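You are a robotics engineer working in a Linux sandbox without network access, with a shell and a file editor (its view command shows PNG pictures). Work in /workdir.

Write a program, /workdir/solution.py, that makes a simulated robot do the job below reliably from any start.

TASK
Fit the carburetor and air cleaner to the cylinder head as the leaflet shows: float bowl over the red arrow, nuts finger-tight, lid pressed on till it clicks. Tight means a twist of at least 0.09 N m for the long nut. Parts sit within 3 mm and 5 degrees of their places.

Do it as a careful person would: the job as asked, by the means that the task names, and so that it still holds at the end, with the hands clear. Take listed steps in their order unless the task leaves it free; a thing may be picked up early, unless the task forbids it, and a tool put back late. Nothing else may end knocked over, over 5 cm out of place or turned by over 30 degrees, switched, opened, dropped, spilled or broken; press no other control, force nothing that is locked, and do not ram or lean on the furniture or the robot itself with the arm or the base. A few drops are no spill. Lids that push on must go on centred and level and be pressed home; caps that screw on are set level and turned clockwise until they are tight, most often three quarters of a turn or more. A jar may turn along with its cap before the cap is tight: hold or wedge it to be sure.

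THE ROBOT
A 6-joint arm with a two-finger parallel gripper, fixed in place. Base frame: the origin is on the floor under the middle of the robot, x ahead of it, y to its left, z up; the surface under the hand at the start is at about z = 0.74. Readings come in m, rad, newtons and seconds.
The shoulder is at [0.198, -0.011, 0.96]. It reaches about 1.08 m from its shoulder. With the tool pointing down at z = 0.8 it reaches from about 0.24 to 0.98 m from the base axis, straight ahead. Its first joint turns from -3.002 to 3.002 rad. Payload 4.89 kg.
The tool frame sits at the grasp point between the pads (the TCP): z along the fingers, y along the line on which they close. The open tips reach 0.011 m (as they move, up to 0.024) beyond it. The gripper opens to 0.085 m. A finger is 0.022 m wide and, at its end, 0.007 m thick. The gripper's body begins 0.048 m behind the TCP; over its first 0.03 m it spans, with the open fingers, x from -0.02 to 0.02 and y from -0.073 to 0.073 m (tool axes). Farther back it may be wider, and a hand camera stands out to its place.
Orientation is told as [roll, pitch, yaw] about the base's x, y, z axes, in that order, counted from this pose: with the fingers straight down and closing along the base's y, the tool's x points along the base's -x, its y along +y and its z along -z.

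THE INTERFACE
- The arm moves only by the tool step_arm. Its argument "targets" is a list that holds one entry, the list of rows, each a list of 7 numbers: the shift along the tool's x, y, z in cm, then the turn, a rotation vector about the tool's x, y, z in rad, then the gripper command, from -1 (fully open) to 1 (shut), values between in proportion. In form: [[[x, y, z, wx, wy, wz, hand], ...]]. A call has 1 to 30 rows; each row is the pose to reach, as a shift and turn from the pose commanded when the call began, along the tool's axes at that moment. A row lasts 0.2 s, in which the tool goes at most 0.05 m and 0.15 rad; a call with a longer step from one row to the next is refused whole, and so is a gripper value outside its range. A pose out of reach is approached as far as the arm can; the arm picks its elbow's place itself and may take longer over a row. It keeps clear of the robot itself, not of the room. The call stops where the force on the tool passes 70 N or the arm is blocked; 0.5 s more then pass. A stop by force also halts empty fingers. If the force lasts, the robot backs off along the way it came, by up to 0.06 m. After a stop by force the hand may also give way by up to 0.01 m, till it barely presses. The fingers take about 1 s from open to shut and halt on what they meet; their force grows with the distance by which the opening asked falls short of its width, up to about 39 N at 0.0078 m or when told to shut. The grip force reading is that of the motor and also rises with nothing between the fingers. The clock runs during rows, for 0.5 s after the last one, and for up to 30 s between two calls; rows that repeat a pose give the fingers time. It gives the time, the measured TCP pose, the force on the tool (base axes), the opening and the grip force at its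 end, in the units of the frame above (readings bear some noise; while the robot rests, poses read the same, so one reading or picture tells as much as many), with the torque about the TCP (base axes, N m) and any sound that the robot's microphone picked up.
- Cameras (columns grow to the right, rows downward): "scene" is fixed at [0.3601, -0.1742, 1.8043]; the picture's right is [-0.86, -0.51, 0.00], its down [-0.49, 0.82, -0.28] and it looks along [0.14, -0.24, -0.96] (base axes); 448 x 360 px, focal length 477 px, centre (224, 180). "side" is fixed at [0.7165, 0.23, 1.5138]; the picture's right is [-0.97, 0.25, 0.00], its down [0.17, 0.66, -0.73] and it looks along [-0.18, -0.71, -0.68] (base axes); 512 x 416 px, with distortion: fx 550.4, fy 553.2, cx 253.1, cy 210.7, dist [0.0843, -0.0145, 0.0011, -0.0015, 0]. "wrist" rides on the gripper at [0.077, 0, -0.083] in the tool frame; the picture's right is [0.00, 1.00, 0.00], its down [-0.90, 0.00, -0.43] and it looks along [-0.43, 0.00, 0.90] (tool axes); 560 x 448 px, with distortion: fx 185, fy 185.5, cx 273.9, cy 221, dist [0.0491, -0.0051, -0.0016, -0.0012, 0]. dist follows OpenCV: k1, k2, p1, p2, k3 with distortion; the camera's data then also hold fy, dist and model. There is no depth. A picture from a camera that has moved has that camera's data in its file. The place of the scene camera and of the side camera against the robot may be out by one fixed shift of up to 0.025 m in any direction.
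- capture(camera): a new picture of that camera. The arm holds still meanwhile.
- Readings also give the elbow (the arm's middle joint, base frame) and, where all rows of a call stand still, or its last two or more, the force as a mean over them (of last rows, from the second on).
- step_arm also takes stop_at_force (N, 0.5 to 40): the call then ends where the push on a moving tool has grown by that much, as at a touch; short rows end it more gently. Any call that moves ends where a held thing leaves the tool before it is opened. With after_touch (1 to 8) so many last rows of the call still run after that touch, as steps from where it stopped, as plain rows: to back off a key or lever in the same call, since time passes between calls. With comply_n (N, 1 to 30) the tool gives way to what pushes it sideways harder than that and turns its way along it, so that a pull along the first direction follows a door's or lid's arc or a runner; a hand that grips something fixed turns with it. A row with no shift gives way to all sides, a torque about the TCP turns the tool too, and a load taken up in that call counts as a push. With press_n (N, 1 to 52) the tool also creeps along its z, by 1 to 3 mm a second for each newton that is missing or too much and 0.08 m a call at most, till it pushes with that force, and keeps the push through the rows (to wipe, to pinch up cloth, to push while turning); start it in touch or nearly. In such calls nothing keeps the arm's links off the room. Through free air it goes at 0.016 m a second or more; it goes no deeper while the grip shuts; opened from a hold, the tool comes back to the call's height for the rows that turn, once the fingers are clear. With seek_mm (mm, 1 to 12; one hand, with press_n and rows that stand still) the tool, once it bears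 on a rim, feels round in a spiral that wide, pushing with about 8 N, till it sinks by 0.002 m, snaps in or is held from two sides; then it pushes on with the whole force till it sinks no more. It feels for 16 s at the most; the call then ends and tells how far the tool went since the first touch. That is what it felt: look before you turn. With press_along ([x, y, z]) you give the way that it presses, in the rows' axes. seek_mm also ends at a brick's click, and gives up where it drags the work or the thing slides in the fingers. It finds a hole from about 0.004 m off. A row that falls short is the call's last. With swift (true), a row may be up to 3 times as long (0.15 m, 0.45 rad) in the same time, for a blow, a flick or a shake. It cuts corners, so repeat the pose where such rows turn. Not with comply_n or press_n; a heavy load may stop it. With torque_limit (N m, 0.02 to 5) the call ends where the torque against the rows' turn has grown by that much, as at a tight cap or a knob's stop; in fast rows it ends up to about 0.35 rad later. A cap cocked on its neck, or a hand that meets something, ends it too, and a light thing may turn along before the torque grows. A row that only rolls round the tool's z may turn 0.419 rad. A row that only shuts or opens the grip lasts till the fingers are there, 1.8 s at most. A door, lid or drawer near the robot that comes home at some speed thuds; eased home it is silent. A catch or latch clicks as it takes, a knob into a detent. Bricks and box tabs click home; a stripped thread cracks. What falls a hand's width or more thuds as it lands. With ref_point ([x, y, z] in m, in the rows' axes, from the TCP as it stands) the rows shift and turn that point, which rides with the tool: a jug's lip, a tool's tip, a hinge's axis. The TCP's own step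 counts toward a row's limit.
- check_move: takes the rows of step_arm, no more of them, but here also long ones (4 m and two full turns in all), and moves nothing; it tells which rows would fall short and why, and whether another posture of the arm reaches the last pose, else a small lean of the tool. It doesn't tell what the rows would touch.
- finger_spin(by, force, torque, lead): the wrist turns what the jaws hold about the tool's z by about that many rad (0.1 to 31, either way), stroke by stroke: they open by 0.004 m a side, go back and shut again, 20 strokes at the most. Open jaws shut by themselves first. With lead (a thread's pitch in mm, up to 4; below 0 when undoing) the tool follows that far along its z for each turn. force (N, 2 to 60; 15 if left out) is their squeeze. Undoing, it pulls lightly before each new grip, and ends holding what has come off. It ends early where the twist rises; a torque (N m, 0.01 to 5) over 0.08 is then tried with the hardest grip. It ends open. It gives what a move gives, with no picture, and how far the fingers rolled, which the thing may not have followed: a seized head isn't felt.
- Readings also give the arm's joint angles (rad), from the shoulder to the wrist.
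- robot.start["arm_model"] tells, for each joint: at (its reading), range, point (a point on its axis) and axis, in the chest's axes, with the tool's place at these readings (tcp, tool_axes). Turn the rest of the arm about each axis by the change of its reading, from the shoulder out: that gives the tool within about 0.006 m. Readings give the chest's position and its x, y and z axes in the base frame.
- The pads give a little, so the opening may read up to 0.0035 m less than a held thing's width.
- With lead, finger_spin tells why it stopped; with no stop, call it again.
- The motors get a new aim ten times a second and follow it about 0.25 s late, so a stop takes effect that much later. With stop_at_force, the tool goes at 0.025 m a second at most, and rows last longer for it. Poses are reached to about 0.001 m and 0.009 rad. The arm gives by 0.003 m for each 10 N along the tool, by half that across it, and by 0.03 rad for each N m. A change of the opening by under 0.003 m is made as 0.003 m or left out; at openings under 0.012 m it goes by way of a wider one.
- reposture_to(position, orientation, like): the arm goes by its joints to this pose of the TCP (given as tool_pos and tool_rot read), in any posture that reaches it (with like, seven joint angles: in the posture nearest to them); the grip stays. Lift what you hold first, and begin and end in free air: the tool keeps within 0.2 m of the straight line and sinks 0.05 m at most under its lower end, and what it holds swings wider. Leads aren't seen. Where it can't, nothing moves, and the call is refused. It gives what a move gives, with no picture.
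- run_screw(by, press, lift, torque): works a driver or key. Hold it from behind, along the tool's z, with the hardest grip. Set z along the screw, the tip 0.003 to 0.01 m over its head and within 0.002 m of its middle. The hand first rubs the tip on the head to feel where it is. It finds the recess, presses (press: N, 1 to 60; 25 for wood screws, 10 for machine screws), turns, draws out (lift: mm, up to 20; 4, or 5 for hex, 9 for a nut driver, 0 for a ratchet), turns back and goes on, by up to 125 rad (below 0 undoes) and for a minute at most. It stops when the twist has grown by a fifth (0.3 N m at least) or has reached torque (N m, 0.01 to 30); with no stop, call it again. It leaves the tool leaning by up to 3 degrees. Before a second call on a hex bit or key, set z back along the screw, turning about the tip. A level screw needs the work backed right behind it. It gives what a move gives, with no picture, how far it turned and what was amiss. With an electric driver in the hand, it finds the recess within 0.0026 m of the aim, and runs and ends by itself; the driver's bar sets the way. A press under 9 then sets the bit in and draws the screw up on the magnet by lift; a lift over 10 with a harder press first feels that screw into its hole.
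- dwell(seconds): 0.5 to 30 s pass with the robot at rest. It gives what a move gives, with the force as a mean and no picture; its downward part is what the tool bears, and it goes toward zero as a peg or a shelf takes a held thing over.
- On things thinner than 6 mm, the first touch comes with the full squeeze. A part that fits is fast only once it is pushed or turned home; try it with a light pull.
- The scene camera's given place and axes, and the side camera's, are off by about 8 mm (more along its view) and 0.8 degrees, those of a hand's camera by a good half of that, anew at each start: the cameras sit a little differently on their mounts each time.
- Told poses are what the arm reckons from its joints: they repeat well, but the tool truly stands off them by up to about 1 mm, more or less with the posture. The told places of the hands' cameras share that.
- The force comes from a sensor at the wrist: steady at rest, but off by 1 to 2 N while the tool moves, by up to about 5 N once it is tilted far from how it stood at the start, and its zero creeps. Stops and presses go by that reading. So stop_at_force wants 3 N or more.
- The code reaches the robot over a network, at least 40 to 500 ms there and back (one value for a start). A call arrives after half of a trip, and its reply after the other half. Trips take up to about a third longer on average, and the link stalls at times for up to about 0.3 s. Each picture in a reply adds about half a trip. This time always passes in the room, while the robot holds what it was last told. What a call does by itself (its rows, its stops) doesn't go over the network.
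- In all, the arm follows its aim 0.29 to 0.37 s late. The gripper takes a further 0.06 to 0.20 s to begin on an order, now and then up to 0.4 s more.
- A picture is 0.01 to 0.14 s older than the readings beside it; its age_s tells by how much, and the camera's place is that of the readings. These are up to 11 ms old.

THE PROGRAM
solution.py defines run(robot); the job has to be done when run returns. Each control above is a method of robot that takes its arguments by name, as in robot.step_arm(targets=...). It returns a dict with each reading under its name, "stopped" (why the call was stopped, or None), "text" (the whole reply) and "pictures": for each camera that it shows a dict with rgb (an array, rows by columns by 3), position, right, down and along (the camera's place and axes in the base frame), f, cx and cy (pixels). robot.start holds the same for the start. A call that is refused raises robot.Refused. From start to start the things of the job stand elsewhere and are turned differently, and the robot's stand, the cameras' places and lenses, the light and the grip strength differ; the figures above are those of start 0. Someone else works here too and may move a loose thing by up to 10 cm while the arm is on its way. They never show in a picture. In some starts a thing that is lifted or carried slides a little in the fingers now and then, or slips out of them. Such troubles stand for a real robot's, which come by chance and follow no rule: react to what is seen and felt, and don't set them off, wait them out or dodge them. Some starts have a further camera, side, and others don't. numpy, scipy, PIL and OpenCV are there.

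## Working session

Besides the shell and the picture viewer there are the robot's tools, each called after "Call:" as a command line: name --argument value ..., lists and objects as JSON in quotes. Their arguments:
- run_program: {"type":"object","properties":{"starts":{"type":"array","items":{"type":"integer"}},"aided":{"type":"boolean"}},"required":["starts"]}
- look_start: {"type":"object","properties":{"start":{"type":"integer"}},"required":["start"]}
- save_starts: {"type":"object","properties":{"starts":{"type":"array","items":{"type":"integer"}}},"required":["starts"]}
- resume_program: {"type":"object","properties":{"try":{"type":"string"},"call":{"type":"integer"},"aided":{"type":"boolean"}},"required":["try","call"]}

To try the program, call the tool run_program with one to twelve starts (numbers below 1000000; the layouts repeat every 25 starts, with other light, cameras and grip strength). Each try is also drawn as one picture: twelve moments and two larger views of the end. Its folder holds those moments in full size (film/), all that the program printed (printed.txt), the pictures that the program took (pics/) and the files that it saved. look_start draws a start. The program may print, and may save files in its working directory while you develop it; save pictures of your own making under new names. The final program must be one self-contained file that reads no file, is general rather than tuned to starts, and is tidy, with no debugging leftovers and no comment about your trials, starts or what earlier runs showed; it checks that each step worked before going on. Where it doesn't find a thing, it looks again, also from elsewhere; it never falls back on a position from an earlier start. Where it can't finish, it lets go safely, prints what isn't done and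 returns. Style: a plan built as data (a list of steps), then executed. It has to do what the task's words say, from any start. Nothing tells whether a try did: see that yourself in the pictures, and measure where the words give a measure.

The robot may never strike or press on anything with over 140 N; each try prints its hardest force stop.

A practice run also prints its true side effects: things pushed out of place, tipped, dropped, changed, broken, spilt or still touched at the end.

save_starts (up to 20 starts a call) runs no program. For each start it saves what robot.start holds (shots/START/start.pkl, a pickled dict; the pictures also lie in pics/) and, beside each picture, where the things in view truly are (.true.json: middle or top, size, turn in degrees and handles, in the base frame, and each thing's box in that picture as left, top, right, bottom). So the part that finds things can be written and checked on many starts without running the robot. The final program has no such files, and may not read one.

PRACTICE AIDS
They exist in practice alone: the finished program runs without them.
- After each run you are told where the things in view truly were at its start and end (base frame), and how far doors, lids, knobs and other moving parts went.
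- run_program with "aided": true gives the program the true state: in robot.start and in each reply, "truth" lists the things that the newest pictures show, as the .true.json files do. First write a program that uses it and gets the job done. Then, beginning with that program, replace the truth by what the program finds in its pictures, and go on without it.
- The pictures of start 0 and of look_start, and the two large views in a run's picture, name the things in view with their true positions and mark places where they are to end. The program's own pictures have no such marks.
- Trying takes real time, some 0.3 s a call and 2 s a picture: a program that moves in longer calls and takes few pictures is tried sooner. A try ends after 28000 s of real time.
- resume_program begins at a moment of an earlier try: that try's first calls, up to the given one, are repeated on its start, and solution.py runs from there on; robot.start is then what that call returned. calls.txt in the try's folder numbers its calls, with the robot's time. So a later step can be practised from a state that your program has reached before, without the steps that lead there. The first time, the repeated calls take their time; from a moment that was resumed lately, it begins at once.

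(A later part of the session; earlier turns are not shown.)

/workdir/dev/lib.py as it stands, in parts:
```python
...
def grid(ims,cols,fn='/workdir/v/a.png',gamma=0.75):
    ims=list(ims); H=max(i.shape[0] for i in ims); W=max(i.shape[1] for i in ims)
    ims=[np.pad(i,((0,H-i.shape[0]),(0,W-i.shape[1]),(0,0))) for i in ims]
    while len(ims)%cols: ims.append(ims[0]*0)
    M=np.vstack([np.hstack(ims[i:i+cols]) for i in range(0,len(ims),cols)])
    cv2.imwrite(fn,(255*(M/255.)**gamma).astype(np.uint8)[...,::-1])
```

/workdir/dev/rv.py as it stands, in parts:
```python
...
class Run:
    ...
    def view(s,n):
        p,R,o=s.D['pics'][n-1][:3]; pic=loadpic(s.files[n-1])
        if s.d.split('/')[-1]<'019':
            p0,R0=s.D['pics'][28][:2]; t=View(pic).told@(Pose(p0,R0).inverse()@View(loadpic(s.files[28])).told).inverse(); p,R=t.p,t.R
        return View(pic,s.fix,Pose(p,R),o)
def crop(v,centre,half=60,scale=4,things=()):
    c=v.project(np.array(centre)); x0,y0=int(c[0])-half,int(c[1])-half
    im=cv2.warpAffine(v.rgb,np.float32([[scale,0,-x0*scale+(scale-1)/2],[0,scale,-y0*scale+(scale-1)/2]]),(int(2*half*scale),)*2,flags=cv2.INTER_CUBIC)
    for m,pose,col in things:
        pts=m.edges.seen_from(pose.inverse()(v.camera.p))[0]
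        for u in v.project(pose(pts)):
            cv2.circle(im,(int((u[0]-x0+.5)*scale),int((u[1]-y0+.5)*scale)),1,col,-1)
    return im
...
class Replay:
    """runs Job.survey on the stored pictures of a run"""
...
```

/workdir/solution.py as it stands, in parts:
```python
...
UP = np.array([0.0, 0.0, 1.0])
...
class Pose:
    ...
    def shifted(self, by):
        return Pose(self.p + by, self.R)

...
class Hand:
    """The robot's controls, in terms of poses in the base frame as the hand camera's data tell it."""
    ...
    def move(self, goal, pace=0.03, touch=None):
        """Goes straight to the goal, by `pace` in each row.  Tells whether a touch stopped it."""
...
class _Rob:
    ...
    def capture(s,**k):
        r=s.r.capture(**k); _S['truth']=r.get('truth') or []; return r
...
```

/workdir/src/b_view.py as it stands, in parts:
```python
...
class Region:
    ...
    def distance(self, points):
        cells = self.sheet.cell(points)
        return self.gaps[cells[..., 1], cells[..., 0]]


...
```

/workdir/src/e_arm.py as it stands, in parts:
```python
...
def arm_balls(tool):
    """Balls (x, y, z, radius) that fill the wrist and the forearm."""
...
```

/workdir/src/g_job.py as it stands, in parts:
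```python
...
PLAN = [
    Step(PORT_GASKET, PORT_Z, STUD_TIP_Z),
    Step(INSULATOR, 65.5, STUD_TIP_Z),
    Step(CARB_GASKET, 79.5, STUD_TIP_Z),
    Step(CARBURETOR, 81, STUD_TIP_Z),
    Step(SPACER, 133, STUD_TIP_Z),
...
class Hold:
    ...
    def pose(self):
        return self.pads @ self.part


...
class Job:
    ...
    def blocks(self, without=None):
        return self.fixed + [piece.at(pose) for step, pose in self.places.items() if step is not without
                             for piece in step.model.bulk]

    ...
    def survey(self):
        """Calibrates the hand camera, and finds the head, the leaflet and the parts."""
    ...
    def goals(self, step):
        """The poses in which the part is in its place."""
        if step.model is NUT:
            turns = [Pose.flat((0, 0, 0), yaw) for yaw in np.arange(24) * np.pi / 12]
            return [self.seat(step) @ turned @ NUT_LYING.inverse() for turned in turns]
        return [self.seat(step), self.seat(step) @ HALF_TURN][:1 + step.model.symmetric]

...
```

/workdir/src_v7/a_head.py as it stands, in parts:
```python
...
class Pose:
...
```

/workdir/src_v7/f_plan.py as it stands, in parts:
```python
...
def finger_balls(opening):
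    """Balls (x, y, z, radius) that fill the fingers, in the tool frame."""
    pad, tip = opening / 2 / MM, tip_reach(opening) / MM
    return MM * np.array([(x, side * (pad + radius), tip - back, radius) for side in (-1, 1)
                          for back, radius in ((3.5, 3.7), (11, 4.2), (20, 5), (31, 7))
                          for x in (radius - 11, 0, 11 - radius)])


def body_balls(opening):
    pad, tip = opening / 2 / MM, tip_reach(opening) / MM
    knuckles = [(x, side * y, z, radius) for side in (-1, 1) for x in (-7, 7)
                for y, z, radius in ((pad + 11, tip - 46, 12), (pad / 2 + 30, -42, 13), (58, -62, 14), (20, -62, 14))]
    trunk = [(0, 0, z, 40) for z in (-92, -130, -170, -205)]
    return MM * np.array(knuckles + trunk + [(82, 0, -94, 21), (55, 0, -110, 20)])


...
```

```bash
cd /workdir && export OMP_NUM_THREADS=1 OPENBLAS_NUM_THREADS=1; sed -n '/p48\] spot carb/,/p81\]/p' runs/061_start414/dbg.txt | grep -v "there (\|grip" | cut -c1-170; grep SEATED runs/061_start414/dbg.txt runs/061_start413/dbg.txt | cut -c1-170; cat > dev/t44.py <<'E'
exec(open('/workdir/dev/rv.py').read())
r=Run('/workdir/runs/061_start411'); ims=[]
for n in (68,69,70,78,86,94):
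    v=r.view(n); ims.append(crop(v,v.tool(np.array([0,0,.015])),45,4))
r=Run('/workdir/runs/061_start406')
v=r.view(126); ims.append(cv2.resize(v.rgb,(360,360)))
grid(ims,4)
j=Replay(r,406); j.survey()
for s in PLAN[:7]: j.places[s]=j.goals(s)[0]
t=v.tool; t=Pose(np.array([.8253,.3599,.7942]),t.R); print(t.R.round(2),v.tool.p)
A=arm_balls(t); B=np.vstack([body_balls(.028),finger_balls(.028)])
C=np.vstack([A[:,:3],t(B[:,:3])]); Rr=np.r_[A[:,3],B[:,3]]
for b in j.blocks(PLAN[7]):
    d=b.distance(C)-Rr
    if d.min()<.04: print(round(d.min(),4),d.argmin()-len(A),b.pose.p.round(3),b.half.round(3),C[d.argmin()].round(3),B[d.argmin()-len(A)])
E
python3 dev/t44.py
```

```text
[401s p48] spot carburetor 4 FALLEN (854.9 251.1 740.0) [-0 -0 -47] 0.65 w41.3 /38.4 132s TRUE (848 241 766) y-47 t0
[401s p48]   choose (True, 0.02, 0.0588, 'lean', 0.0)
[445s p49]     creep free (-0.1 -0.1 -0.2) 0.0 0.3 0.8
[451s p52]    hold (-0.0 0.0) -0.000 share 0.79 0.79 n=547 TRUE (3.3 -11.7 25.9) tilt 0
[458s p53]    hold (-0.1 0.1) -0.000 share 0.76 0.76 n=547 TRUE (2.7 -11.8 26.3) tilt 0
[467s p53]     creep free (-0.2 0.2 146.9) -0.7 -0.4 -0.2 -0.1 0.1 -0.1
[476s p53]     creep free (0.4 -0.2 128.7) -0.3 -0.4 -0.4 0.1 0.1
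[484s p53]     creep free (-0.0 0.2 80.9) 0.1 1.8
[488s p53]   let go (-0.0 0.2 80.9) rv(-0.003 0.002 -0.002) base None
[498s p55]   SEATED carburetor (0.2 0.5 81.0) rv(0.007 -0.003 -0.006) 0.66 TRUE (703 297 847) y-91 t0
[506s p56] spot spacer plate 1  (888.1 425.6 754.1) [-0 0 66] 0.76 w11.4 /2.5 1s TRUE (889 426 756) y-114 t0
[506s p56]   choose (True, 0.12, 0.0588, 'lean', 0.13)
[522s p57]     creep free (-0.4 0.2 -0.6) -0.1 -0.6 -0.6
[528s p60]    hold (0.0 -0.0) 0.001 share 0.87 0.87 n=199 TRUE (0.4 -1.4 1.8) tilt 1
[538s p61]    hold (-0.1 0.1) 0.005 share 0.70 0.70 n=199 TRUE (0.1 0.9 2.2) tilt 1
[547s p61]     creep free (-0.2 0.2 147.3) -0.2 0.7 1.0 0.2 0.7 0.8
[552s p61]     creep free (0.5 -0.6 136.4) -0.5 -0.5
[554s p61]   let go (0.5 -0.6 136.4) rv(-0.002 0.002 0.002) base None
[564s p63]   SEATED spacer plate (0.8 -0.4 134.9) rv(-0.010 -0.004 -0.003) 0.71 TRUE (715 299 876) y90 t1
[570s p64] spot air cleaner base 1  (594.1 189.4 739.3) [-0 -0 98] 0.76 w16.0  1s TRUE (595 190 746) y-82 t0
[570s p64]   choose (True, 0.06, 0.0523, 'lean', 0.0)
[585s p65]     creep free (0.1 -0.2 0.1) -0.3 -0.5 -0.4
[591s p68]    hold (-0.0 -0.1) -0.000 share 0.81 0.81 n=359 TRUE (0.5 0.0 6.9) tilt 0
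[600s p68]     reply: stopped in row 5: the held thing left the to thud  (40.7 -91.3 164.2) [-0.5, -1.9, -0.8] 0.0473
[600s p68] !! TROUBLE move it slipped in the fingers
[600s p68]   recover air cleaner base held (623.1 259.2 930.0)
[609s p68]   let go (40.8 -91.3 164.2) rv(0.002 -0.002 -0.003) base None
[618s p71] spot air cleaner base 3 FALLEN (404.1 290.3 737.1) [1 -0 76] 0.69 w25.3 /16.4 35s TRUE (407 290 746) y76 t0
[672s p74] spot air cleaner base 4 FALLEN (406.2 289.2 739.5) [-0 0 77] 0.62 w32.1 /23.2 36s TRUE (407 290 746) y76 t0
[672s p74]   choose (True, 0.18, 0.0523, 'lean', 0.13)
[715s p75]     creep free (0.2 0.0 0.5) 0.2 0.1 0.1
[721s p78]    hold (0.0 -0.1) -0.001 share 0.84 0.84 n=364 TRUE (-0.2 -1.0 7.2) tilt 0
[726s p79]    hold (0.3 -0.4) 0.001 share 0.78 0.79 n=364 TRUE (0.0 -1.3 6.6) tilt 0
[736s p79]     creep free (0.1 0.2 147.2) 0.4 0.4 0.4 0.2 0.3 0.3
[740s p79]     creep TOUCH (-0.2 0.3 138.0) 0.0 3.3
[744s p79]   let go (-0.2 0.3 138.0) rv(-0.002 0.001 -3.141) base None
[756s p81]   SEATED air cleaner base (0.2 0.8 138.1) rv(-0.012 -0.012 3.141) 0.75 TRUE (716 299 884) y90 t0
runs/061_start414/dbg.txt:[147s p20]   SEATED port gasket (0.7 -0.3 65.3) rv(0.037 0.011 3.140) 0.73 TRUE (715 299 805) y-91 t0
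runs/061_start414/dbg.txt:[220s p29]   SEATED insulator block (-0.1 0.5 66.0) rv(0.002 -0.003 0.009) 0.79 TRUE (728 300 812) y-90 t0
runs/061_start414/dbg.txt:[289s p37]   SEATED carburetor gasket (0.4 -0.9 80.9) rv(-0.004 -0.002 -3.138) 0.81 TRUE (715 299 820) y-90 t0
runs/061_start414/dbg.txt:[498s p55]   SEATED carburetor (0.2 0.5 81.0) rv(0.007 -0.003 -0.006) 0.66 TRUE (703 297 847) y-91 t0
runs/061_start414/dbg.txt:[564s p63]   SEATED spacer plate (0.8 -0.4 134.9) rv(-0.010 -0.004 -0.003) 0.71 TRUE (715 299 876) y90 t1
runs/061_start414/dbg.txt:[756s p81]   SEATED air cleaner base (0.2 0.8 138.1) rv(-0.012 -0.012 3.141) 0.75 TRUE (716 299 884) y90 t0
runs/061_start414/dbg.txt:[855s p91]   SEATED long nut (-21.0 0.1 147.4) rv(0.011 -0.022 0.286) 0.79 TRUE (715 321 896) y-163 t0
runs/061_start414/dbg.txt:[995s p93]   SEATED long nut (-21.0 0.3 142.7) rv(0.023 -0.022 -0.033) 0.80 TRUE (715 321 891) y-120 t0
runs/061_start414/dbg.txt:[1098s p103]   SEATED long nut (21.9 0.2 147.7) rv(0.023 -0.019 0.005) 0.79 TRUE (715 278 896) y-180 t0
runs/061_start414/dbg.txt:[1238s p105]   SEATED long nut (21.8 0.4 142.4) rv(0.029 -0.014 -0.287) 0.79 TRUE (715 278 891) y-137 t0
runs/061_start414/dbg.txt:[1308s p115]   SEATED pleated filter (1.0 1.1 142.8) rv(0.003 -0.002 -0.000) 0.85 TRUE (716 299 896) y-90 t0
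runs/061_start414/dbg.txt:[1369s p124]   SEATED foam pad (0.8 -0.1 170.6) rv(0.008 -0.005 0.005) 0.93 TRUE (715 299 914) y-90 t0
runs/061_start414/dbg.txt:[1428s p133]   SEATED air cleaner lid (1.0 0.9 143.7) rv(-0.001 0.002 -3.138) 0.83 TRUE (716 299 905) y-90 t0
runs/061_start414/dbg.txt:[1453s p135]   SEATED air cleaner lid (0.5 0.8 142.5) rv(0.001 0.005 -3.138) 0.80 TRUE (716 299 904) y-90 t0
runs/061_start413/dbg.txt:[168s p20]   SEATED port gasket (-0.1 -0.1 65.5) rv(-0.009 0.001 -3.141) 0.76 TRUE (647 -294 805) y-135 t0
runs/061_start413/dbg.txt:[266s p29]   SEATED insulator block (-0.0 0.9 65.9) rv(0.005 -0.003 0.002) 0.77 TRUE (656 -303 812) y-135 t0
runs/061_start413/dbg.txt:[348s p37]   SEATED carburetor gasket (-0.0 -0.7 80.5) rv(0.007 -0.010 3.134) 0.84 TRUE (647 -293 820) y-135 t0
runs/061_start413/dbg.txt:[464s p47]   SEATED carburetor (0.2 0.8 80.8) rv(0.005 0.002 0.001) 0.63 TRUE (636 -287 847) y-135 t0
runs/061_start413/dbg.txt:[533s p55]   SEATED spacer plate (-0.3 -0.3 133.5) rv(0.004 0.002 3.129) 0.70 TRUE (647 -293 875) y-136 t0
runs/061_start413/dbg.txt:[612s p63]   SEATED air cleaner base (0.2 0.8 136.8) rv(0.013 -0.000 0.001) 0.75 TRUE (647 -294 883) y-135 t0
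runs/061_start413/dbg.txt:[740s p74]   SEATED long nut (-21.5 0.4 147.0) rv(0.026 0.000 -0.239) 0.76 TRUE (662 -278 896) y121 t0
runs/061_start413/dbg.txt:[966s p76]   SEATED long nut (-21.4 0.4 140.6) rv(0.016 -0.009 0.050) 0.79 TRUE (662 -278 890) y79 t0
runs/061_start413/dbg.txt:[1084s p86]   SEATED long nut (21.7 0.3 146.9) rv(0.023 -0.011 -0.498) 0.70 TRUE (632 -309 896) y106 t0
runs/061_start413/dbg.txt:[1267s p88]   SEATED long nut (21.7 0.3 141.3) rv(0.027 -0.007 -0.596) 0.69 TRUE (632 -309 890) y96 t0
runs/061_start413/dbg.txt:[1345s p97]   SEATED pleated filter (-0.1 0.7 141.0) rv(0.009 0.002 -0.011) 0.86 TRUE (647 -294 895) y44 t0
runs/061_start413/dbg.txt:[1424s p106]   SEATED foam pad (0.2 -0.1 168.8) rv(-0.001 0.001 -0.000) 0.93 TRUE (647 -293 913) y45 t0
runs/061_start413/dbg.txt:[1499s p115]   SEATED air cleaner lid (0.5 0.4 142.1) rv(-0.007 -0.000 -0.004) 0.80 TRUE (647 -294 904) y-135 t0
runs/061_start413/dbg.txt:[1526s p117]   SEATED air cleaner lid (0.2 0.4 140.8) rv(-0.006 0.001 -0.003) 0.80 TRUE (647 -294 902) y-135 t0
[[ 0.71  0.64  0.29]
 [ 0.59 -0.77  0.24]
 [ 0.38 -0.   -0.92]] [0.8249 0.3597 0.8131]
0.0323 22 [0.71  0.349 0.748] [0.078 0.072 0.009] [0.815 0.374 0.773] [-0.0073 -0.0177  0.0203  0.0037]
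0.0226 1 [0.72  0.349 0.771] [0.034 0.041 0.032] [0.784 0.374 0.83 ] [-0.007 -0.037 -0.042  0.013]
0.0372 1 [0.721 0.393 0.768] [0.012 0.026 0.029] [0.784 0.374 0.83 ] [-0.007 -0.037 -0.042  0.013]
0.0353 2 [0.714 0.37  0.815] [0.003 0.003 0.076] [0.765 0.385 0.849] [-0.007 -0.058 -0.062  0.014]
0.0335 17 [0.714 0.327 0.815] [0.003 0.003 0.076] [0.787 0.328 0.914] [ 0.    0.   -0.13  0.04]
0.0319 2 [0.714 0.349 0.812] [0.029 0.017 0.007] [0.765 0.385 0.849] [-0.007 -0.058 -0.062  0.014]
0.0238 1 [0.741 0.349 0.806] [0.03  0.014 0.002] [0.784 0.374 0.83 ] [-0.007 -0.037 -0.042  0.013]
0.0298 2 [0.714 0.349 0.82 ] [0.031 0.018 0.001] [0.765 0.385 0.849] [-0.007 -0.058 -0.062  0.014]
0.0107 2 [0.719 0.349 0.846] [0.029 0.022 0.026] [0.765 0.385 0.849] [-0.007 -0.058 -0.062  0.014]
0.027 16 [0.714 0.349 0.874] [0.029 0.017 0.002] [0.798 0.337 0.879] [ 0.     0.    -0.092  0.04 ]
0.0139 16 [0.714 0.349 0.878] [0.062 0.03  0.002] [0.798 0.337 0.879] [ 0.     0.    -0.092  0.04 ]
0.0131 17 [0.739 0.349 0.882] [0.058 0.002 0.006] [0.787 0.328 0.914] [ 0.    0.   -0.13  0.04]
0.0275 2 [0.714 0.406 0.882] [0.002 0.026 0.006] [0.765 0.385 0.849] [-0.007 -0.058 -0.062  0.014]
0.0237 17 [0.714 0.292 0.882] [0.002 0.026 0.006] [0.787 0.328 0.914] [ 0.    0.   -0.13  0.04]
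0.036 17 [0.714 0.37  0.896] [0.009 0.007 0.007] [0.787 0.328 0.914] [ 0.    0.   -0.13  0.04]
```

View /workdir/v/a.png

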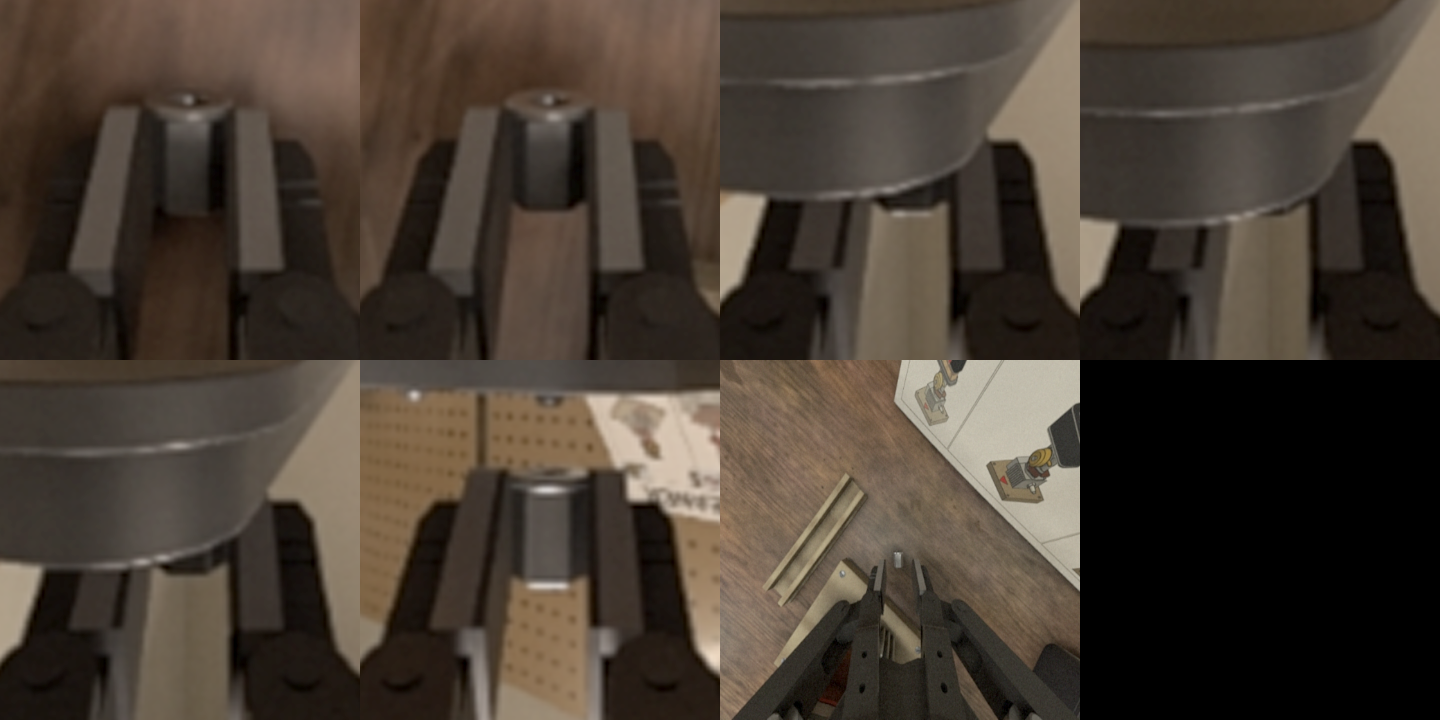

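```bash
cd /workdir && sed -n 150,340p src/c_model.py
```

```text
    return Block(foot @ Pose.flat(UP * height * MM / 2, 0), MM * np.array([length, width, height]) / 2)


@dataclass
class Pinch:
    """A way to hold a part that lies right side up: the line on which the fingers close, and where they touch."""
    across: float               # degrees from the part's x
    width: float
    touch: tuple
    floor: float                # the fingers reach down to this height
    cost: float = 0.0           # how much less sure it is than the best one
    fits: bool = True           # else it only serves to bring the part to a better place
    skims: bool = False         # the fingertips must bear on what the part lies on
    steepest: float = 60.0      # degrees: the hand leans between -60 and this


@dataclass(eq=False)
class Model:
    name: str
    edges: Edges
    bulk: list                  # blocks that hold it
    pinches: list = ()
    handles: list = ()          # (axis, width, middle): where it can be gripped however it lies
    tumbles: list = ()          # (roll, pitch) in degrees: how else it may lie after a fall
    alikes: list = ()           # other poses in which it looks nearly the same
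    patches: list = ()
    symmetric: bool = True      # the same after half a turn
    rest: float = 0.0           # height of its underside over the bench at the start
    squeeze: float = 0.004      # how far under its width the fingers are told to go
    soft: bool = False          # it squashes between them
    like: float = 0.25          # from close by, a likeness above this counts as found
    like_fallen: float = 0.25   # the same where it may lie in any way
    like_sure: float = 0.39     # a likeness above this ends a search at once

    def __post_init__(self):
        self.patches = self.patches or [solid.patch for solid in self.edges.solids]
        self.points = np.vstack([piece.points() for piece in self.bulk])
        self.corners = np.vstack([solid.corners for solid in self.edges.solids] or [self.points])
        self.centre = self.bulk[0].pose.p

    def resting(self, axes):
        """Its pose, so turned, on a level surface and over its origin."""
        return Pose(-at_height(axes @ self.centre, (self.corners @ axes[2]).min()), axes)

    def lies(self, props=()):
        """How it may lie after a fall: on one of its sides, or propped up at these angles."""
        sides = [turn(Y * pitch) @ turn(X * roll) for roll, pitch in np.radians([(0, 0), *self.tumbles])]
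        ways = [heading(angle) for angle in np.arange(4 if self.symmetric else 8) * np.pi / 4]
        propped = [turn(toward * angle) @ side for side, angle, toward in product(sides, props, ways)
                   if abs(side[2, 2]) > 0.999]
        return [self.resting(axes) for axes in sides + propped]


def made_of(*solids):
    return sum((solid.edges for solid in solids[1:]), solids[0].edges)


# Colours as (brightness, red over green, blue over green), in logs against the bench's own colour:
# the middle of the range and its half width.
COLOURS = {
    "blue": ((0.2, -0.56, 0.5), (0.9, 0.3, 0.3)),
    "red": ((0.05, 0.58, -0.02), (0.8, 0.3, 0.2)),
    "brass": ((0.3, -0.04, -0.38), (1.0, 0.15, 0.22)),
    "brown": ((-0.2, 0.22, -0.1), (0.9, 0.22, 0.24)),
    "metal": ((0.4, -0.17, 0.12), (0.9, 0.11, 0.14)),
    "mirror": ((0.5, -0.12, 0.08), (1.1, 0.18, 0.2)),
    "grey": ((0.05, -0.18, 0.17), (0.65, 0.1, 0.1)),
    "black": ((-0.7, -0.15, 0.15), (0.8, 0.1, 0.11)),
    "orange": ((0.1, 0.47, -0.54), (0.7, 0.25, 0.3)),
    "yellow": ((0.3, -0.05, -0.65), (0.7, 0.14, 0.3)),
    "beige": ((0.4, -0.08, -0.08), (0.6, 0.1, 0.13)),
    "paper": ((0.8, -0.13, 0.05), (0.5, 0.1, 0.15)),
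}

X, Y, Z = np.eye(3)
STUD_X = 21.5
STUD_TIP_Z = 152.0
SHOULDER_Z = 134.0              # below this the studs are thicker
PORT_Z = 64.0
HOLES = [(0, 0, 10), (STUD_X, 0, 3.6), (-STUD_X, 0, 3.6)]
ARROW = [(0, -73.3, 0.1), (-18.7, -46.3, 0.1), (18.7, -46.3, 0.1)]
BOWL = Pose(MM * 26 * UP, turn([np.pi / 2, 0, 0]))
INLET = Pose(MM * np.array([0, -20, 34]), turn([0, np.pi / 2, 0]))
NUT_LYING = Pose(MM * np.array([9, 0, 7.0]), turn([0, -np.radians(93), 0]) @ turn_z(np.pi / 2))
NUT_ON_HEAD = Pose(MM * 18 * UP, turn([np.pi, 0, 0]))


def diamond(margin=0.0):
    return [(0, 0, 16.9 + margin), (STUD_X, 0, 7.9 + margin), (-STUD_X, 0, 7.9 + margin)]


def side_pinches(width, z, floor):
    return [Pinch(90, width, (x, 0, z), floor, 0.01 * abs(x)) for x in (0, -20, 20, -38, 38)]


def side_handles(width, z):
    return [(Y, width, (x, 0, z)) for x in (0, -38, 38)]


def flat_part(name, colour, thickness, margin):
    """A plate from the gasket stand.  On a bare top, the rounded fingertips only get a thin one with their corners."""
    length, width = 58.8 + 2 * margin, 33.8 + 2 * margin
    off_top = Pinch(90, width - 2, (0, 0, thickness - 1.2), 0, 1.0, False, True, 60 if thickness > 3 else -50)
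    return Model(
        name, made_of(Solid(colour, diamond(margin), 0, thickness, HOLES)), [block(length, width, thickness)],
        [Pinch(0, length, (0, 0, thickness / 2), thickness - 7), off_top],
        [(X, length, (0, 0, thickness - 2)), (Y, width - 2, (0, 0, thickness - 2))], rest=0.014,
        like=0.42, like_fallen=0.42, like_sure=0.56)


def hollow_part(name, colour, length, width, radius, height, wall, floor):
    """A box with rounded corners that is open underneath."""
    inner_rim = outline(corners(length - 2 * wall, width - 2 * wall, radius - wall), 0, hole=True)
    return Model(
        name, made_of(Solid(colour, corners(length, width, radius), 0, height)) + inner_rim,
        [block(length, width, height)], side_pinches(width, (floor + height) / 2 + 2, floor),
        side_handles(width, height / 2) + [(Z, height, (0, y * (width / 2 - 2), height / 2)) for y in (-1, 1)],
        [(90, 0), (180, 0), (0, 90)])


PORT_GASKET = flat_part("port gasket", "blue", 1.5, 1.3)
CARB_GASKET = flat_part("carburetor gasket", "red", 1.5, 1.3)
SPACER = flat_part("spacer plate", "brass", 4.0, 0.0)
INSULATOR = Model(
    "insulator block",
    made_of(Solid("brown", diamond(), 0, 14, HOLES), Solid("brown", corners(60, 28, 5.5, y=27), 0, 3)),
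    [block(58.8, 33.8, 14), block(60, 28, 3, y=27)],
    [Pinch(0, 58.8, (0, 0, 11), 3.5)] + [Pinch(across, 33.8, (0, 0, 11), 4.5, 0.3) for across in (66, 90, 114)],
    [(X, 58.8, (0, 0, 7)), (X, 60, (0, 30, 1.5))] + [(Z, 14, (x, 0, 7)) for x in (-18, 18)],
    [(90, 0), (-80, 0), (160, 0), (180, 0), (-160, 0), (0, 90), (0, -90)],
    [HALF_TURN, Pose(MM * 14 * UP, turn(Y * np.pi))], symmetric=False)
CARBURETOR = Model(
    "carburetor",
    made_of(Solid("metal", diamond(), 47, 52, HOLES), Solid("metal", diamond(), 0, 5, HOLES),
            Solid("metal", [(0, 0, 14), (STUD_X, 0, 7.4), (-STUD_X, 0, 7.4)], 5, 47, rims=()),
            Solid("brass", [(0, 0, 21.2)], 22.5, 39, frame=BOWL),
            Solid("brass", [(0, 0, 15)], 39, 45, rims=(45,), frame=BOWL),
            Solid("metal", [(0, 0, 4.8)], 45, 48.7, rims=(48.7,), frame=BOWL),
            Solid("brass", [(0, 0, 2.4)], 20, 34.5, rims=(34.5,), frame=INLET),
            Solid("metal", [(0, -10, 4)], -26, -14, rims=(), frame=BOWL)),
    [block(58.8, 44, 52, y=5), block(46, 32, 48, y=-33)],
    [Pinch(0, 58.8, (0, 0, 48), 36), Pinch(0, 42.4, (0, -35, 26), 17, fits=False)],
    [(X, 58.8, (0, 0, z)) for z in (10, 26, 42)] + [(Z, 52, (x, 0, 26)) for x in (-20, 20)]
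    + [(heading(angle)[[0, 2, 1]], 42.4, (0, -31, 26)) for angle in np.arange(6) * np.pi / 6],
    [(roll, pitch) for roll, pitch in product(range(-88, 45, 22), range(-60, 61, 30)) if roll or pitch] + [(0, 90)],
    [BOWL @ Pose.flat((0, 0, 0), angle) @ BOWL.inverse() for angle in np.arange(1, 12) * np.pi / 6],
    symmetric=False, squeeze=0.008)
BASE = Model(
    "air cleaner base",
    made_of(Solid("grey", corners(124, 60, 14), 0, 4, HOLES))
    + outline(corners(116.5, 52.3, 11.2), 12) + outline(corners(111.5, 47.3, 8.8), 12, hole=True),
    [block(124, 60, 4)] + [block(116, 3, 12, y=y) for y in (-25, 25)] + [block(3, 52, 12, x=x) for x in (-57, 57)],
    side_pinches(52.3, 11, 5.6), side_handles(60, 1) + side_handles(52.3, 10), [(180, 0), (80, 0)])
FILTER = hollow_part("pleated filter", "orange", 109.5, 45.4, 9.5, 28, 7, 12)
FOAM = Model(
    "foam pad", made_of(Solid("yellow", corners(108, 44, 9.5), 0, 9)), [block(108, 44, 9)],
    side_pinches(44, 7.3, 1.6), side_handles(44, 6), [(90, 0)], squeeze=0.011, soft=True)
LID = hollow_part("air cleaner lid", "black", 124.3, 60, 14.5, 43, 2.5, 20)
NUT = Model(        # drawn standing on its flange, then laid on its side with the flange toward +x
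    "long nut",
    made_of(Solid("mirror", [(*6.85 * heading(angle)[:2], 0.1) for angle in np.arange(6) * np.pi / 3], 1.5, 18,
                  [(0, 0, 3)], (18,), NUT_LYING),
            Solid("mirror", [(0, 0, 7.5)], 0, 1.5, [(0, 0, 3)], frame=NUT_LYING)),
    [block(18, 14, 14)],
    [Pinch(90, 13.8, (-4, 0, 6.5), 1.3), Pinch(0, 18.2, (0, 0, 6.5), 1.3, fits=False)]
    + [Pinch(across, 15, (0, 0, 6.5), 1.3, 0.3, fits=False) for across in (75, 105)],
    [(turn(X * angle) @ Y, 14, (x, 0, 7)) for angle in np.arange(6) * np.pi / 6 for x in (0, -5)]
    + [(heading(angle), 18.5, (0, 0, 7)) for angle in np.arange(-2, 3) * np.pi / 6],
    [(0, 93), (0, -87)],
    [Pose.flat((x * MM, y * MM, 0), yaw) for x, y, yaw in product((0, -3, 3), (0, -3, 3, -6, 6), (0, np.pi))][1:],
    symmetric=False, squeeze=0.008, like=0.37, like_fallen=0.38, like_sure=0.48)
HEAD = Model(
    "cylinder head",
    sum([outline([(x, y, 4)], 18.5) for x in (-67.2, 67.2) for y in (-64.8, 57)]
        + [rod(x, 0, 2.8, PORT_Z + 6, STUD_TIP_Z - 3) + outline([(x, 0, 2.6)], STUD_TIP_Z) for x in (-STUD_X, STUD_X)]
        + [outline(ARROW, 18), outline(HOLES[:1], PORT_Z, hole=True)],
        outline(corners(155.5, 143.4, 0.5, y=-4.4), 18)),
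    [block(156, 144, 18, y=-4), block(68, 82, PORT_Z, y=6), block(24, 52, 58, x=-44, y=7),
     block(44, 18, 56, x=54, y=12), block(6, 6, STUD_TIP_Z, x=-STUD_X), block(6, 6, STUD_TIP_Z, x=STUD_X)],
    patches=[patch("red", 18, (0, -60), (-6, -53), (6, -53)),
             patch("beige", 18, (-40, -62), (40, -62), (-55, -45), (55, -45), (-55, 60), (55, 60))], symmetric=False)
LEAFLET = Model(
    "leaflet", Edges.of(np.linspace([-210, 0, 0], [210, 0, 0], 105), X, -Y),
    [block(424, 20, 300, y=8, lean=0.47), block(424, 70, 265, y=160), block(424, 600, 10, y=300),
     block(3000, 1000, 1000, y=660)],       # the last block is the wall behind it
    patches=[patch("paper", 2 * y, *[(x, y) for x in (-195, -120, 0, 30, 195)]) for y in (5, 20)], symmetric=False)
STAND = block(36, 66, 12.8, z=-14)
BENCH = block(4000, 4000, 50, z=-50)
```

```bash
cd /workdir && export OMP_NUM_THREADS=1 OPENBLAS_NUM_THREADS=1; grep -n "141[0-9]\.[0-9] s\|140[0-9]\.[0-9] s" runs/061_start406/calls.txt; grep -B6 -A3 "p126\]     reply" runs/061_start406/dbg.txt | cut -c1-150;  grep -h "TROUBLE take it is no longer" -B2 runs/0[4-6]*/dbg.txt | grep "reply: stopped\|creep TOUCH" | cut -c1-150; ls runs/061_start406/film; cat > dev/t45.py <<'E'
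exec(open('/workdir/dev/rv.py').read())
r=Run('/workdir/runs/061_start406'); ims=[]
for n in (53,54,55,56,57,58,123,124,125,127,128,129):
    v=r.view(n); ims.append(crop(v,r.head(np.array([0,0,.11])),90,2))
grid(ims,4)
E
python3 dev/t45.py
```

```text
563:563 1404.3 s step_arm
564:564 1409.8 s step_arm
565:565 1411.8 s step_arm
566:566 1413.6 s step_arm
567:567 1413.8 s capture
568:568 1416.1 s step_arm
569:569 1417.9 s step_arm
[1350s p120]     reply: the twist at the wrist rose to the torque as  4.416 (714.0 370.5 911.0) [-1.5, 0.2, -0.9] 0.0196
[1352s p120]    grip 0.024 -> 0.0245 0.0 [-1.2, 0.8, -0.7]
[1363s p122]   SEATED long nut (-21.3 0.3 140.9) rv(0.024 -0.013 0.020) 0.73 TRUE (715 372 890) y-180 t0
[1394s p125] spot long nut 3  (831.3 365.1 739.8) [-0 -0 40] 0.65 w14.6 /11.5 7s TRUE (832 366 747) y-140 t93
[1394s p125]   choose (True, 1.2, 0.0138, 'lean', 0.39)
[1414s p126]    there (830.9 364.9 739.8) rv(0.000 -0.000 0.712) 0.61 
[1416s p126]     reply: stopped in row 7: touch as was asked; the co   (825.3 359.9 794.2) [-0.8, 1.5, -2.6] 0.0276
[1418s p126] !! TROUBLE take it is no longer where it was seen
[1418s p126]   recover long nut  (824.0 359.7 812.8)
[1449s p129] spot long nut 3  (831.3 365.1 739.8) [-0 0 41] 0.68 w13.9 /10.9 8s TRUE (832 366 747) y-140 t93
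[2596s p227]     reply: stopped in row 8: touch as was asked; the co   (494.6 -558.3 792.8) [0.9, -1.5, 0.4] 0.0319
[7346s p618]     reply: stopped in row 12: touch as was asked; the c   (598.7 211.9 776.9) [-0.9, -0.4, 0.2] 0.0348
[8988s p759]     reply: stopped in row 2: touch as was asked; the co   (614.7 229.5 772.6) [-1.9, 0.1, 0.6] 0.0278
[8988s p759]     creep TOUCH (-0.1 0.1 3.7) 0.0 0.7
[9923s p833]     reply: stopped in row 2: touch as was asked; the co   (599.2 232.9 773.0) [-0.7, -0.9, -0.8] 0.0278
[9923s p833]     creep TOUCH (0.0 0.1 4.1) 0.1 0.5
[1368s p124]     reply: stopped in row 7: touch as was asked; the co   (825.8 361.1 794.9) [0.1, -1.6, 2.2] 0.0276
[2337s p219]     reply: stopped in row 3: touch as was asked; the co   (744.4 -603.3 775.2) [1.1, -0.6, -1.6] 0.0262
[2337s p219]     creep TOUCH (-1.8 -1.3 4.3) 1.3 0.0
[3750s p363]     creep TOUCH (-0.2 0.1 1.1) -0.4 0.7 2.9
[1079s p101]     reply: stopped in row 8: touch as was asked; the co   (825.5 360.3 792.4) [2.8, 0.0, -0.2] 0.0284
[962s p85]     reply: stopped in row 7: touch as was asked; the co   (824.9 359.6 793.8) [0.4, 0.5, -3.5] 0.0276
[1416s p126]     reply: stopped in row 7: touch as was asked; the co   (825.3 359.9 794.2) [-0.8, 1.5, -2.6] 0.0276
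00_0s.png
01_82s.png
02_119s.png
03_188s.png
04_291s.png
05_454s.png
06_627s.png
07_896s.png
08_1120s.png
09_1422s.png
10_1668s.png
11_2011s.png
```

View /workdir/v/a.png

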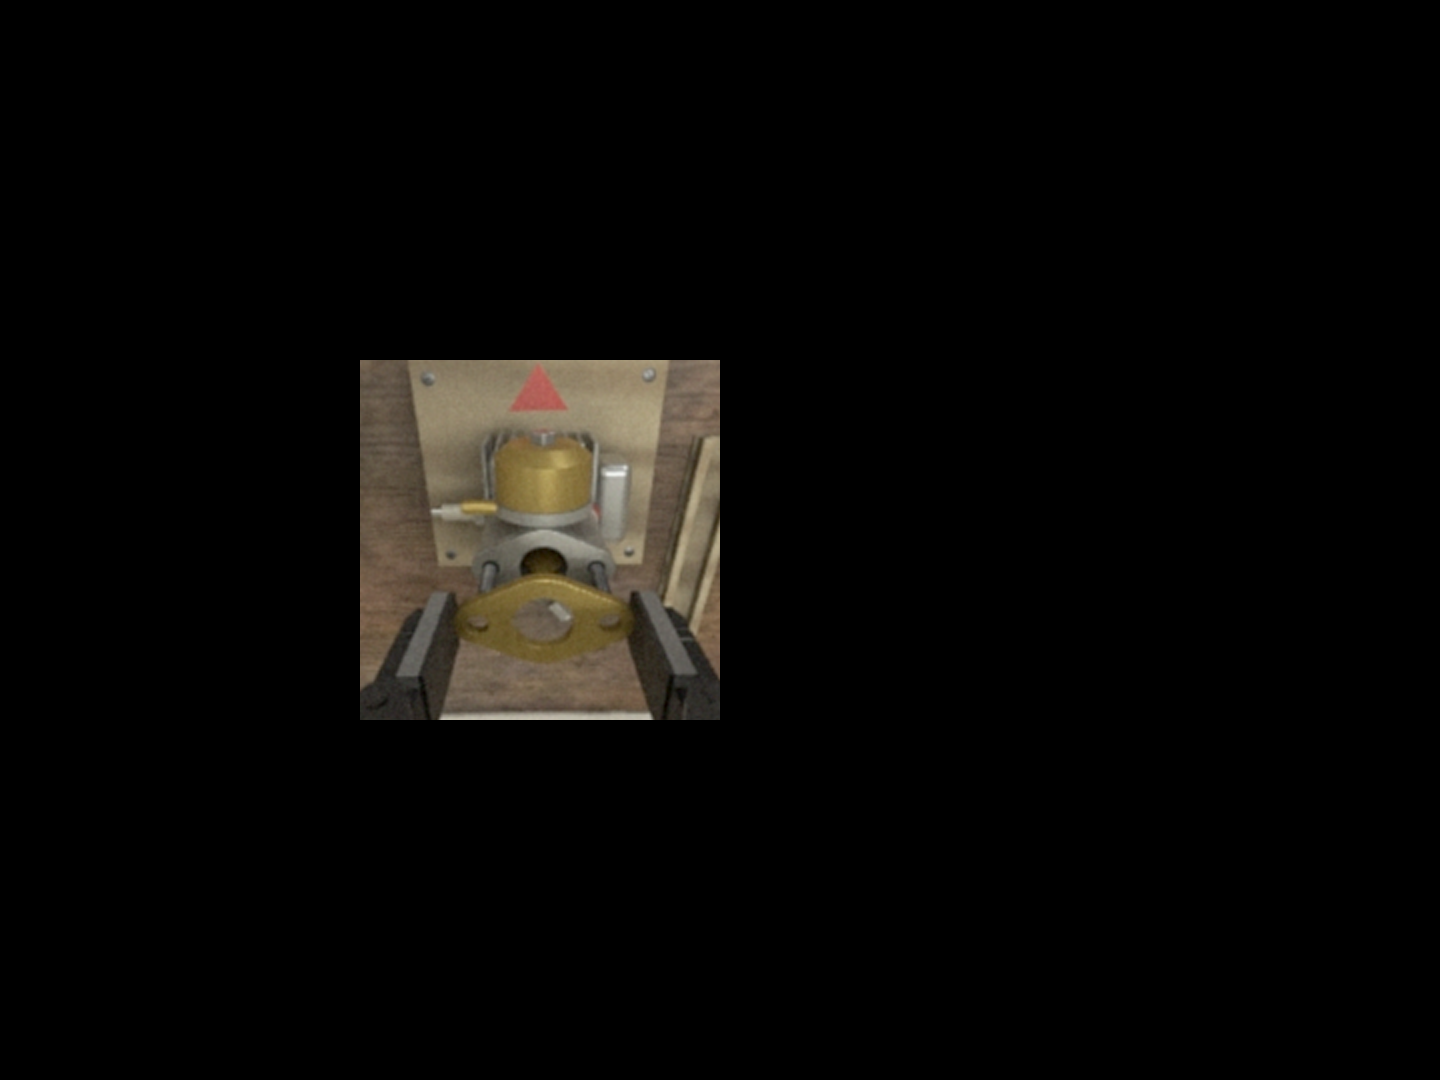

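```bash
cd /workdir && grep -h "SEATED spacer" runs/05[0-9]*/dbg.txt runs/06*/dbg.txt | sed 's/.*plate (\([^)]*\)).*TRUE ([^ ]* [^ ]* \([0-9]*\)).* t\([0-9]*\)/\1 \2 \3/' | awk '{print $3,$4,$5}' | sort -n | awk '{a[$2]=a[$2]" "$1} END {for (k in a) print k":",a[k]}'; grep -h "SEATED long nut" runs/05[0-9]*/dbg.txt runs/06*/dbg.txt | grep " 89[01])" | sed 's/.*nut (\([^)]*\)).*TRUE ([^ ]* [^ ]* \([0-9]*\)).*/\1 \2/' | awk '{print $3,$4}' | sort -n | uniq -c | tr '\n' ';'; cat > dev/x_touch.py <<'E'

def run(robot):
    st=dict(robot.capture(camera="wrist")); st.update({k:v for k,v in robot.dwell(seconds=.5).items() if k!="pictures"})
    class R:
        start=st
        def __getattr__(s,k): return getattr(robot,k)
    h=Hand(R()); h.asked=h.opening
    h.move(h.aim.shifted(-UP*.012),.004)
    r=robot.dwell(seconds=1); f0,t0=np.array(r['contact_force']),np.array(r['ft_torque'])
    for k in range(22):
        h.move(h.aim.shifted(-UP*.001),.001); r=robot.dwell(seconds=1)
        f,t=np.array(r['contact_force'])-f0,np.array(r['ft_torque'])-t0
        R_=h.pose.R
        print(np.round(h.pose.p*1000,1),f.round(1),t.round(3),'tool',(f@R_).round(1),(np.cross(f,t)/(f@f+1e-9)@R_*1000).round())
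        if np.linalg.norm(f)>14: break
    robot.capture(camera='scene'); robot.capture(camera='side')
E
cat src/[a-z]_*.py dev/x_touch.py > solution.py
```

```text
875:  132.6 132.6 132.9 132.9 133.0 133.0 133.0 133.0 133.0 133.1 133.1 133.1 133.1 133.1 133.1 133.1 133.1 133.1 133.2 133.2 133.2 133.2 133.2 133.3 133.3 133.3 133.3 133.3 133.4 133.4 133.4 133.4 133.4 133.4 133.4 133.4 133.5 133.5 133.5 133.5 133.5 133.6 133.6 133.6 133.6 133.6 133.6 133.6 133.6 133.6 133.6 133.6 133.6 133.7 133.7 133.7 133.7 133.7 133.8 133.8 133.8 133.8 133.8 133.9 133.9 134.0 134.0 134.1 134.1 134.2 134.2 134.2 134.2 134.4 134.5 134.6 134.7 134.7 134.9
876:  134.9
      1 7.4 890;      1 139.4 890;      1 139.6 890;      1 139.9 890;      1 140.0 890;      1 140.1 890;      1 140.2 890;      3 140.3 890;      6 140.4 890;      6 140.5 890;     12 140.6 890;     11 140.7 890;     10 140.8 890;     11 140.9 890;     14 141.0 890;     15 141.1 890;      6 141.2 890;     12 141.3 890;     15 141.4 890;      6 141.5 890;     11 141.6 890;      2 141.7 890;      1 141.8 890;      3 141.9 890;      1 142.0 890;      1 142.4 891;      1 142.7 891;      1 142.9 891;
```

Call:
resume_program --try "runs/061_start406" --call 567 --aided true

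```text
start 406: the program ran to its end; ended at 1480 s after 50 calls; force stops 0; side effects: none; picture: runs/062_start406/film.png
truly, at the start (base frame, m): port gasket middle [0.711, 0.475, 0.755], turned -94.0 degrees; insulator block middle [0.538, 0.426, 0.747], turned -31.0 degrees; carburetor gasket middle [0.776, 0.471, 0.755], turned -94.0 degrees; carburetor middle [0.912, 0.569, 0.766], turned 169.0 degrees; spacer plate middle [0.841, 0.467, 0.756], turned -94.0 degrees; air cleaner base middle [0.536, 0.251, 0.746], turned 123.0 degrees; pleated filter middle [0.831, -0.071, 0.754], turned 112.0 degrees; foam pad middle [0.66, 0.145, 0.744], turned 72.0 degrees; long nut middle [0.832, 0.366, 0.747], turned -140.0 degrees; long nut middle [0.731, -0.03, 0.747], turned -112.0 degrees; air cleaner lid middle [0.879, 0.073, 0.761], turned -79.0 degrees
truly, at the end (base frame, m): port gasket middle [0.715, 0.35, 0.805], turned -90.0 degrees; insulator block middle [0.727, 0.349, 0.812], turned -90.0 degrees; carburetor middle [0.702, 0.348, 0.847], turned -91.0 degrees; air cleaner base middle [0.715, 0.35, 0.883], turned -92.0 degrees; pleated filter middle [0.831, -0.071, 0.754], turned 112.0 degrees; foam pad middle [0.66, 0.145, 0.744], turned 72.0 degrees; long nut middle [0.832, 0.366, 0.747], turned -140.0 degrees; long nut middle [0.715, 0.372, 0.89], turned -179.0 degrees; air cleaner lid middle [0.879, 0.073, 0.761], turned -79.0 degrees; gasket stand middle [0.775, 0.471, 0.747], turned -94.0 degrees; carburetor leaflet middle [1.059, 0.27, 0.873], turned -90.0 degrees
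[825.4 360.8 799.8] [0.3 0.3 0.5] [-0.03  0.05 -0.01] tool [ 0.6 -0.  -0.3] [-41. -20. -78.]
[825.4 360.6 798.7] [0.3 0.  0.6] [0.   0.05 0.01] tool [ 0.4  0.2 -0.5] [-39. -38. -52.]
[825.7 360.5 797.9] [ 0.6 -0.4  0.9] [0.03 0.11 0.05] tool [ 0.5  0.7 -0.8] [-43. -56. -81.]
[825.7 360.6 797.2] [ 1.  -0.1  0.9] [-0.01  0.17  0.07] tool [ 1.   0.7 -0.6] [ -53.  -23. -122.]
[825.4 360.4 796.2] [0.8 0.  1.2] [-0.04  0.16  0.08] tool [ 1.   0.5 -0.9] [-74. -18. -97.]
[825.6 360.2 795.4] [1.4 0.1 1.4] [-0.05  0.24  0.08] tool [ 1.6  0.8 -0.9] [ -54.  -18. -116.]
[825.7 360.2 794.4] [1.3 0.  1.5] [-0.06  0.22  0.08] tool [ 1.5  0.8 -1. ] [ -61.  -16. -103.]
[825.7 360.1 793.6] [1.4 0.2 1.8] [-0.09  0.24  0.06] tool [ 1.8  0.7 -1.2] [-59. -15. -97.]
[825.7 359.7 792.7] [1.4 0.  1.8] [-0.07  0.24  0.08] tool [ 1.7  0.9 -1.3] [-62. -18. -95.]
[825.8 359.8 791.3] [ 1.8 -0.2  2.5] [-0.07  0.32  0.09] tool [ 2.1  1.3 -1.9] [-60. -28. -88.]
[825.4 360.7 790.6] [ 2.4 -0.8  2.2] [-0.01  0.37  0.15] tool [ 2.1  2.1 -1.6] [ -50.  -28. -105.]
[825.5 360.2 790.1] [2.7 0.3 1.8] [-0.08  0.36  0.1 ] tool [ 2.8  1.5 -0.8] [ -29.   -8. -113.]
[825.5 360.1 788. ] [ 2.3 -0.1  1.1] [-0.02  0.27  0.1 ] tool [ 2.   1.5 -0.4] [ -21.   -1. -111.]
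[825.6 359.9 787.4] [2.1 0.2 1.2] [-0.08  0.25  0.11] tool [ 2.1  1.2 -0.5] [ -32.   12. -112.]
[825.8 359.9 786.4] [ 1.7 -0.1  1.1] [-0.03  0.2   0.1 ] tool [ 1.6  1.2 -0.6] [ -38.    2. -104.]
[825.  359.5 785.1] [-0.2  0.  -0.4] [ 0.04 -0.04 -0.01] tool [-0.3 -0.1  0.3] [-95.  18. -83.]
[825.5 359.9 783.7] [ 0.2  0.1 -0.2] [0.01 0.   0.  ] tool [0.1 0.1 0.3] [-17.  17.   5.]
[825.4 359.9 782.7] [ 0.2  0.  -0.1] [ 0.03 -0.04  0.  ] tool [0.1 0.1 0.2] [-154.   -4.  109.]
[825.3 359.8 781.8] [ 0.3  0.1 -0.1] [0.02 0.   0.  ] tool [0.2 0.1 0.2] [-18.  14.  12.]
[825.3 359.7 780.6] [ 0.1 -0.1 -0.1] [ 0.03 -0.02  0.  ] tool [-0.   0.1  0.1] [-94.  34. -75.]
[825.4 359.8 779.7] [-0.3  0.  -0.4] [ 0.03 -0.07  0.  ] tool [-0.4 -0.2  0.3] [ -76.  -35. -122.]
[825.4 360.  778.8] [-0.1 -0.1 -0.1] [ 0.05 -0.03  0.  ] tool [-0.2  0.   0. ] [ -67.   63. -317.]
```

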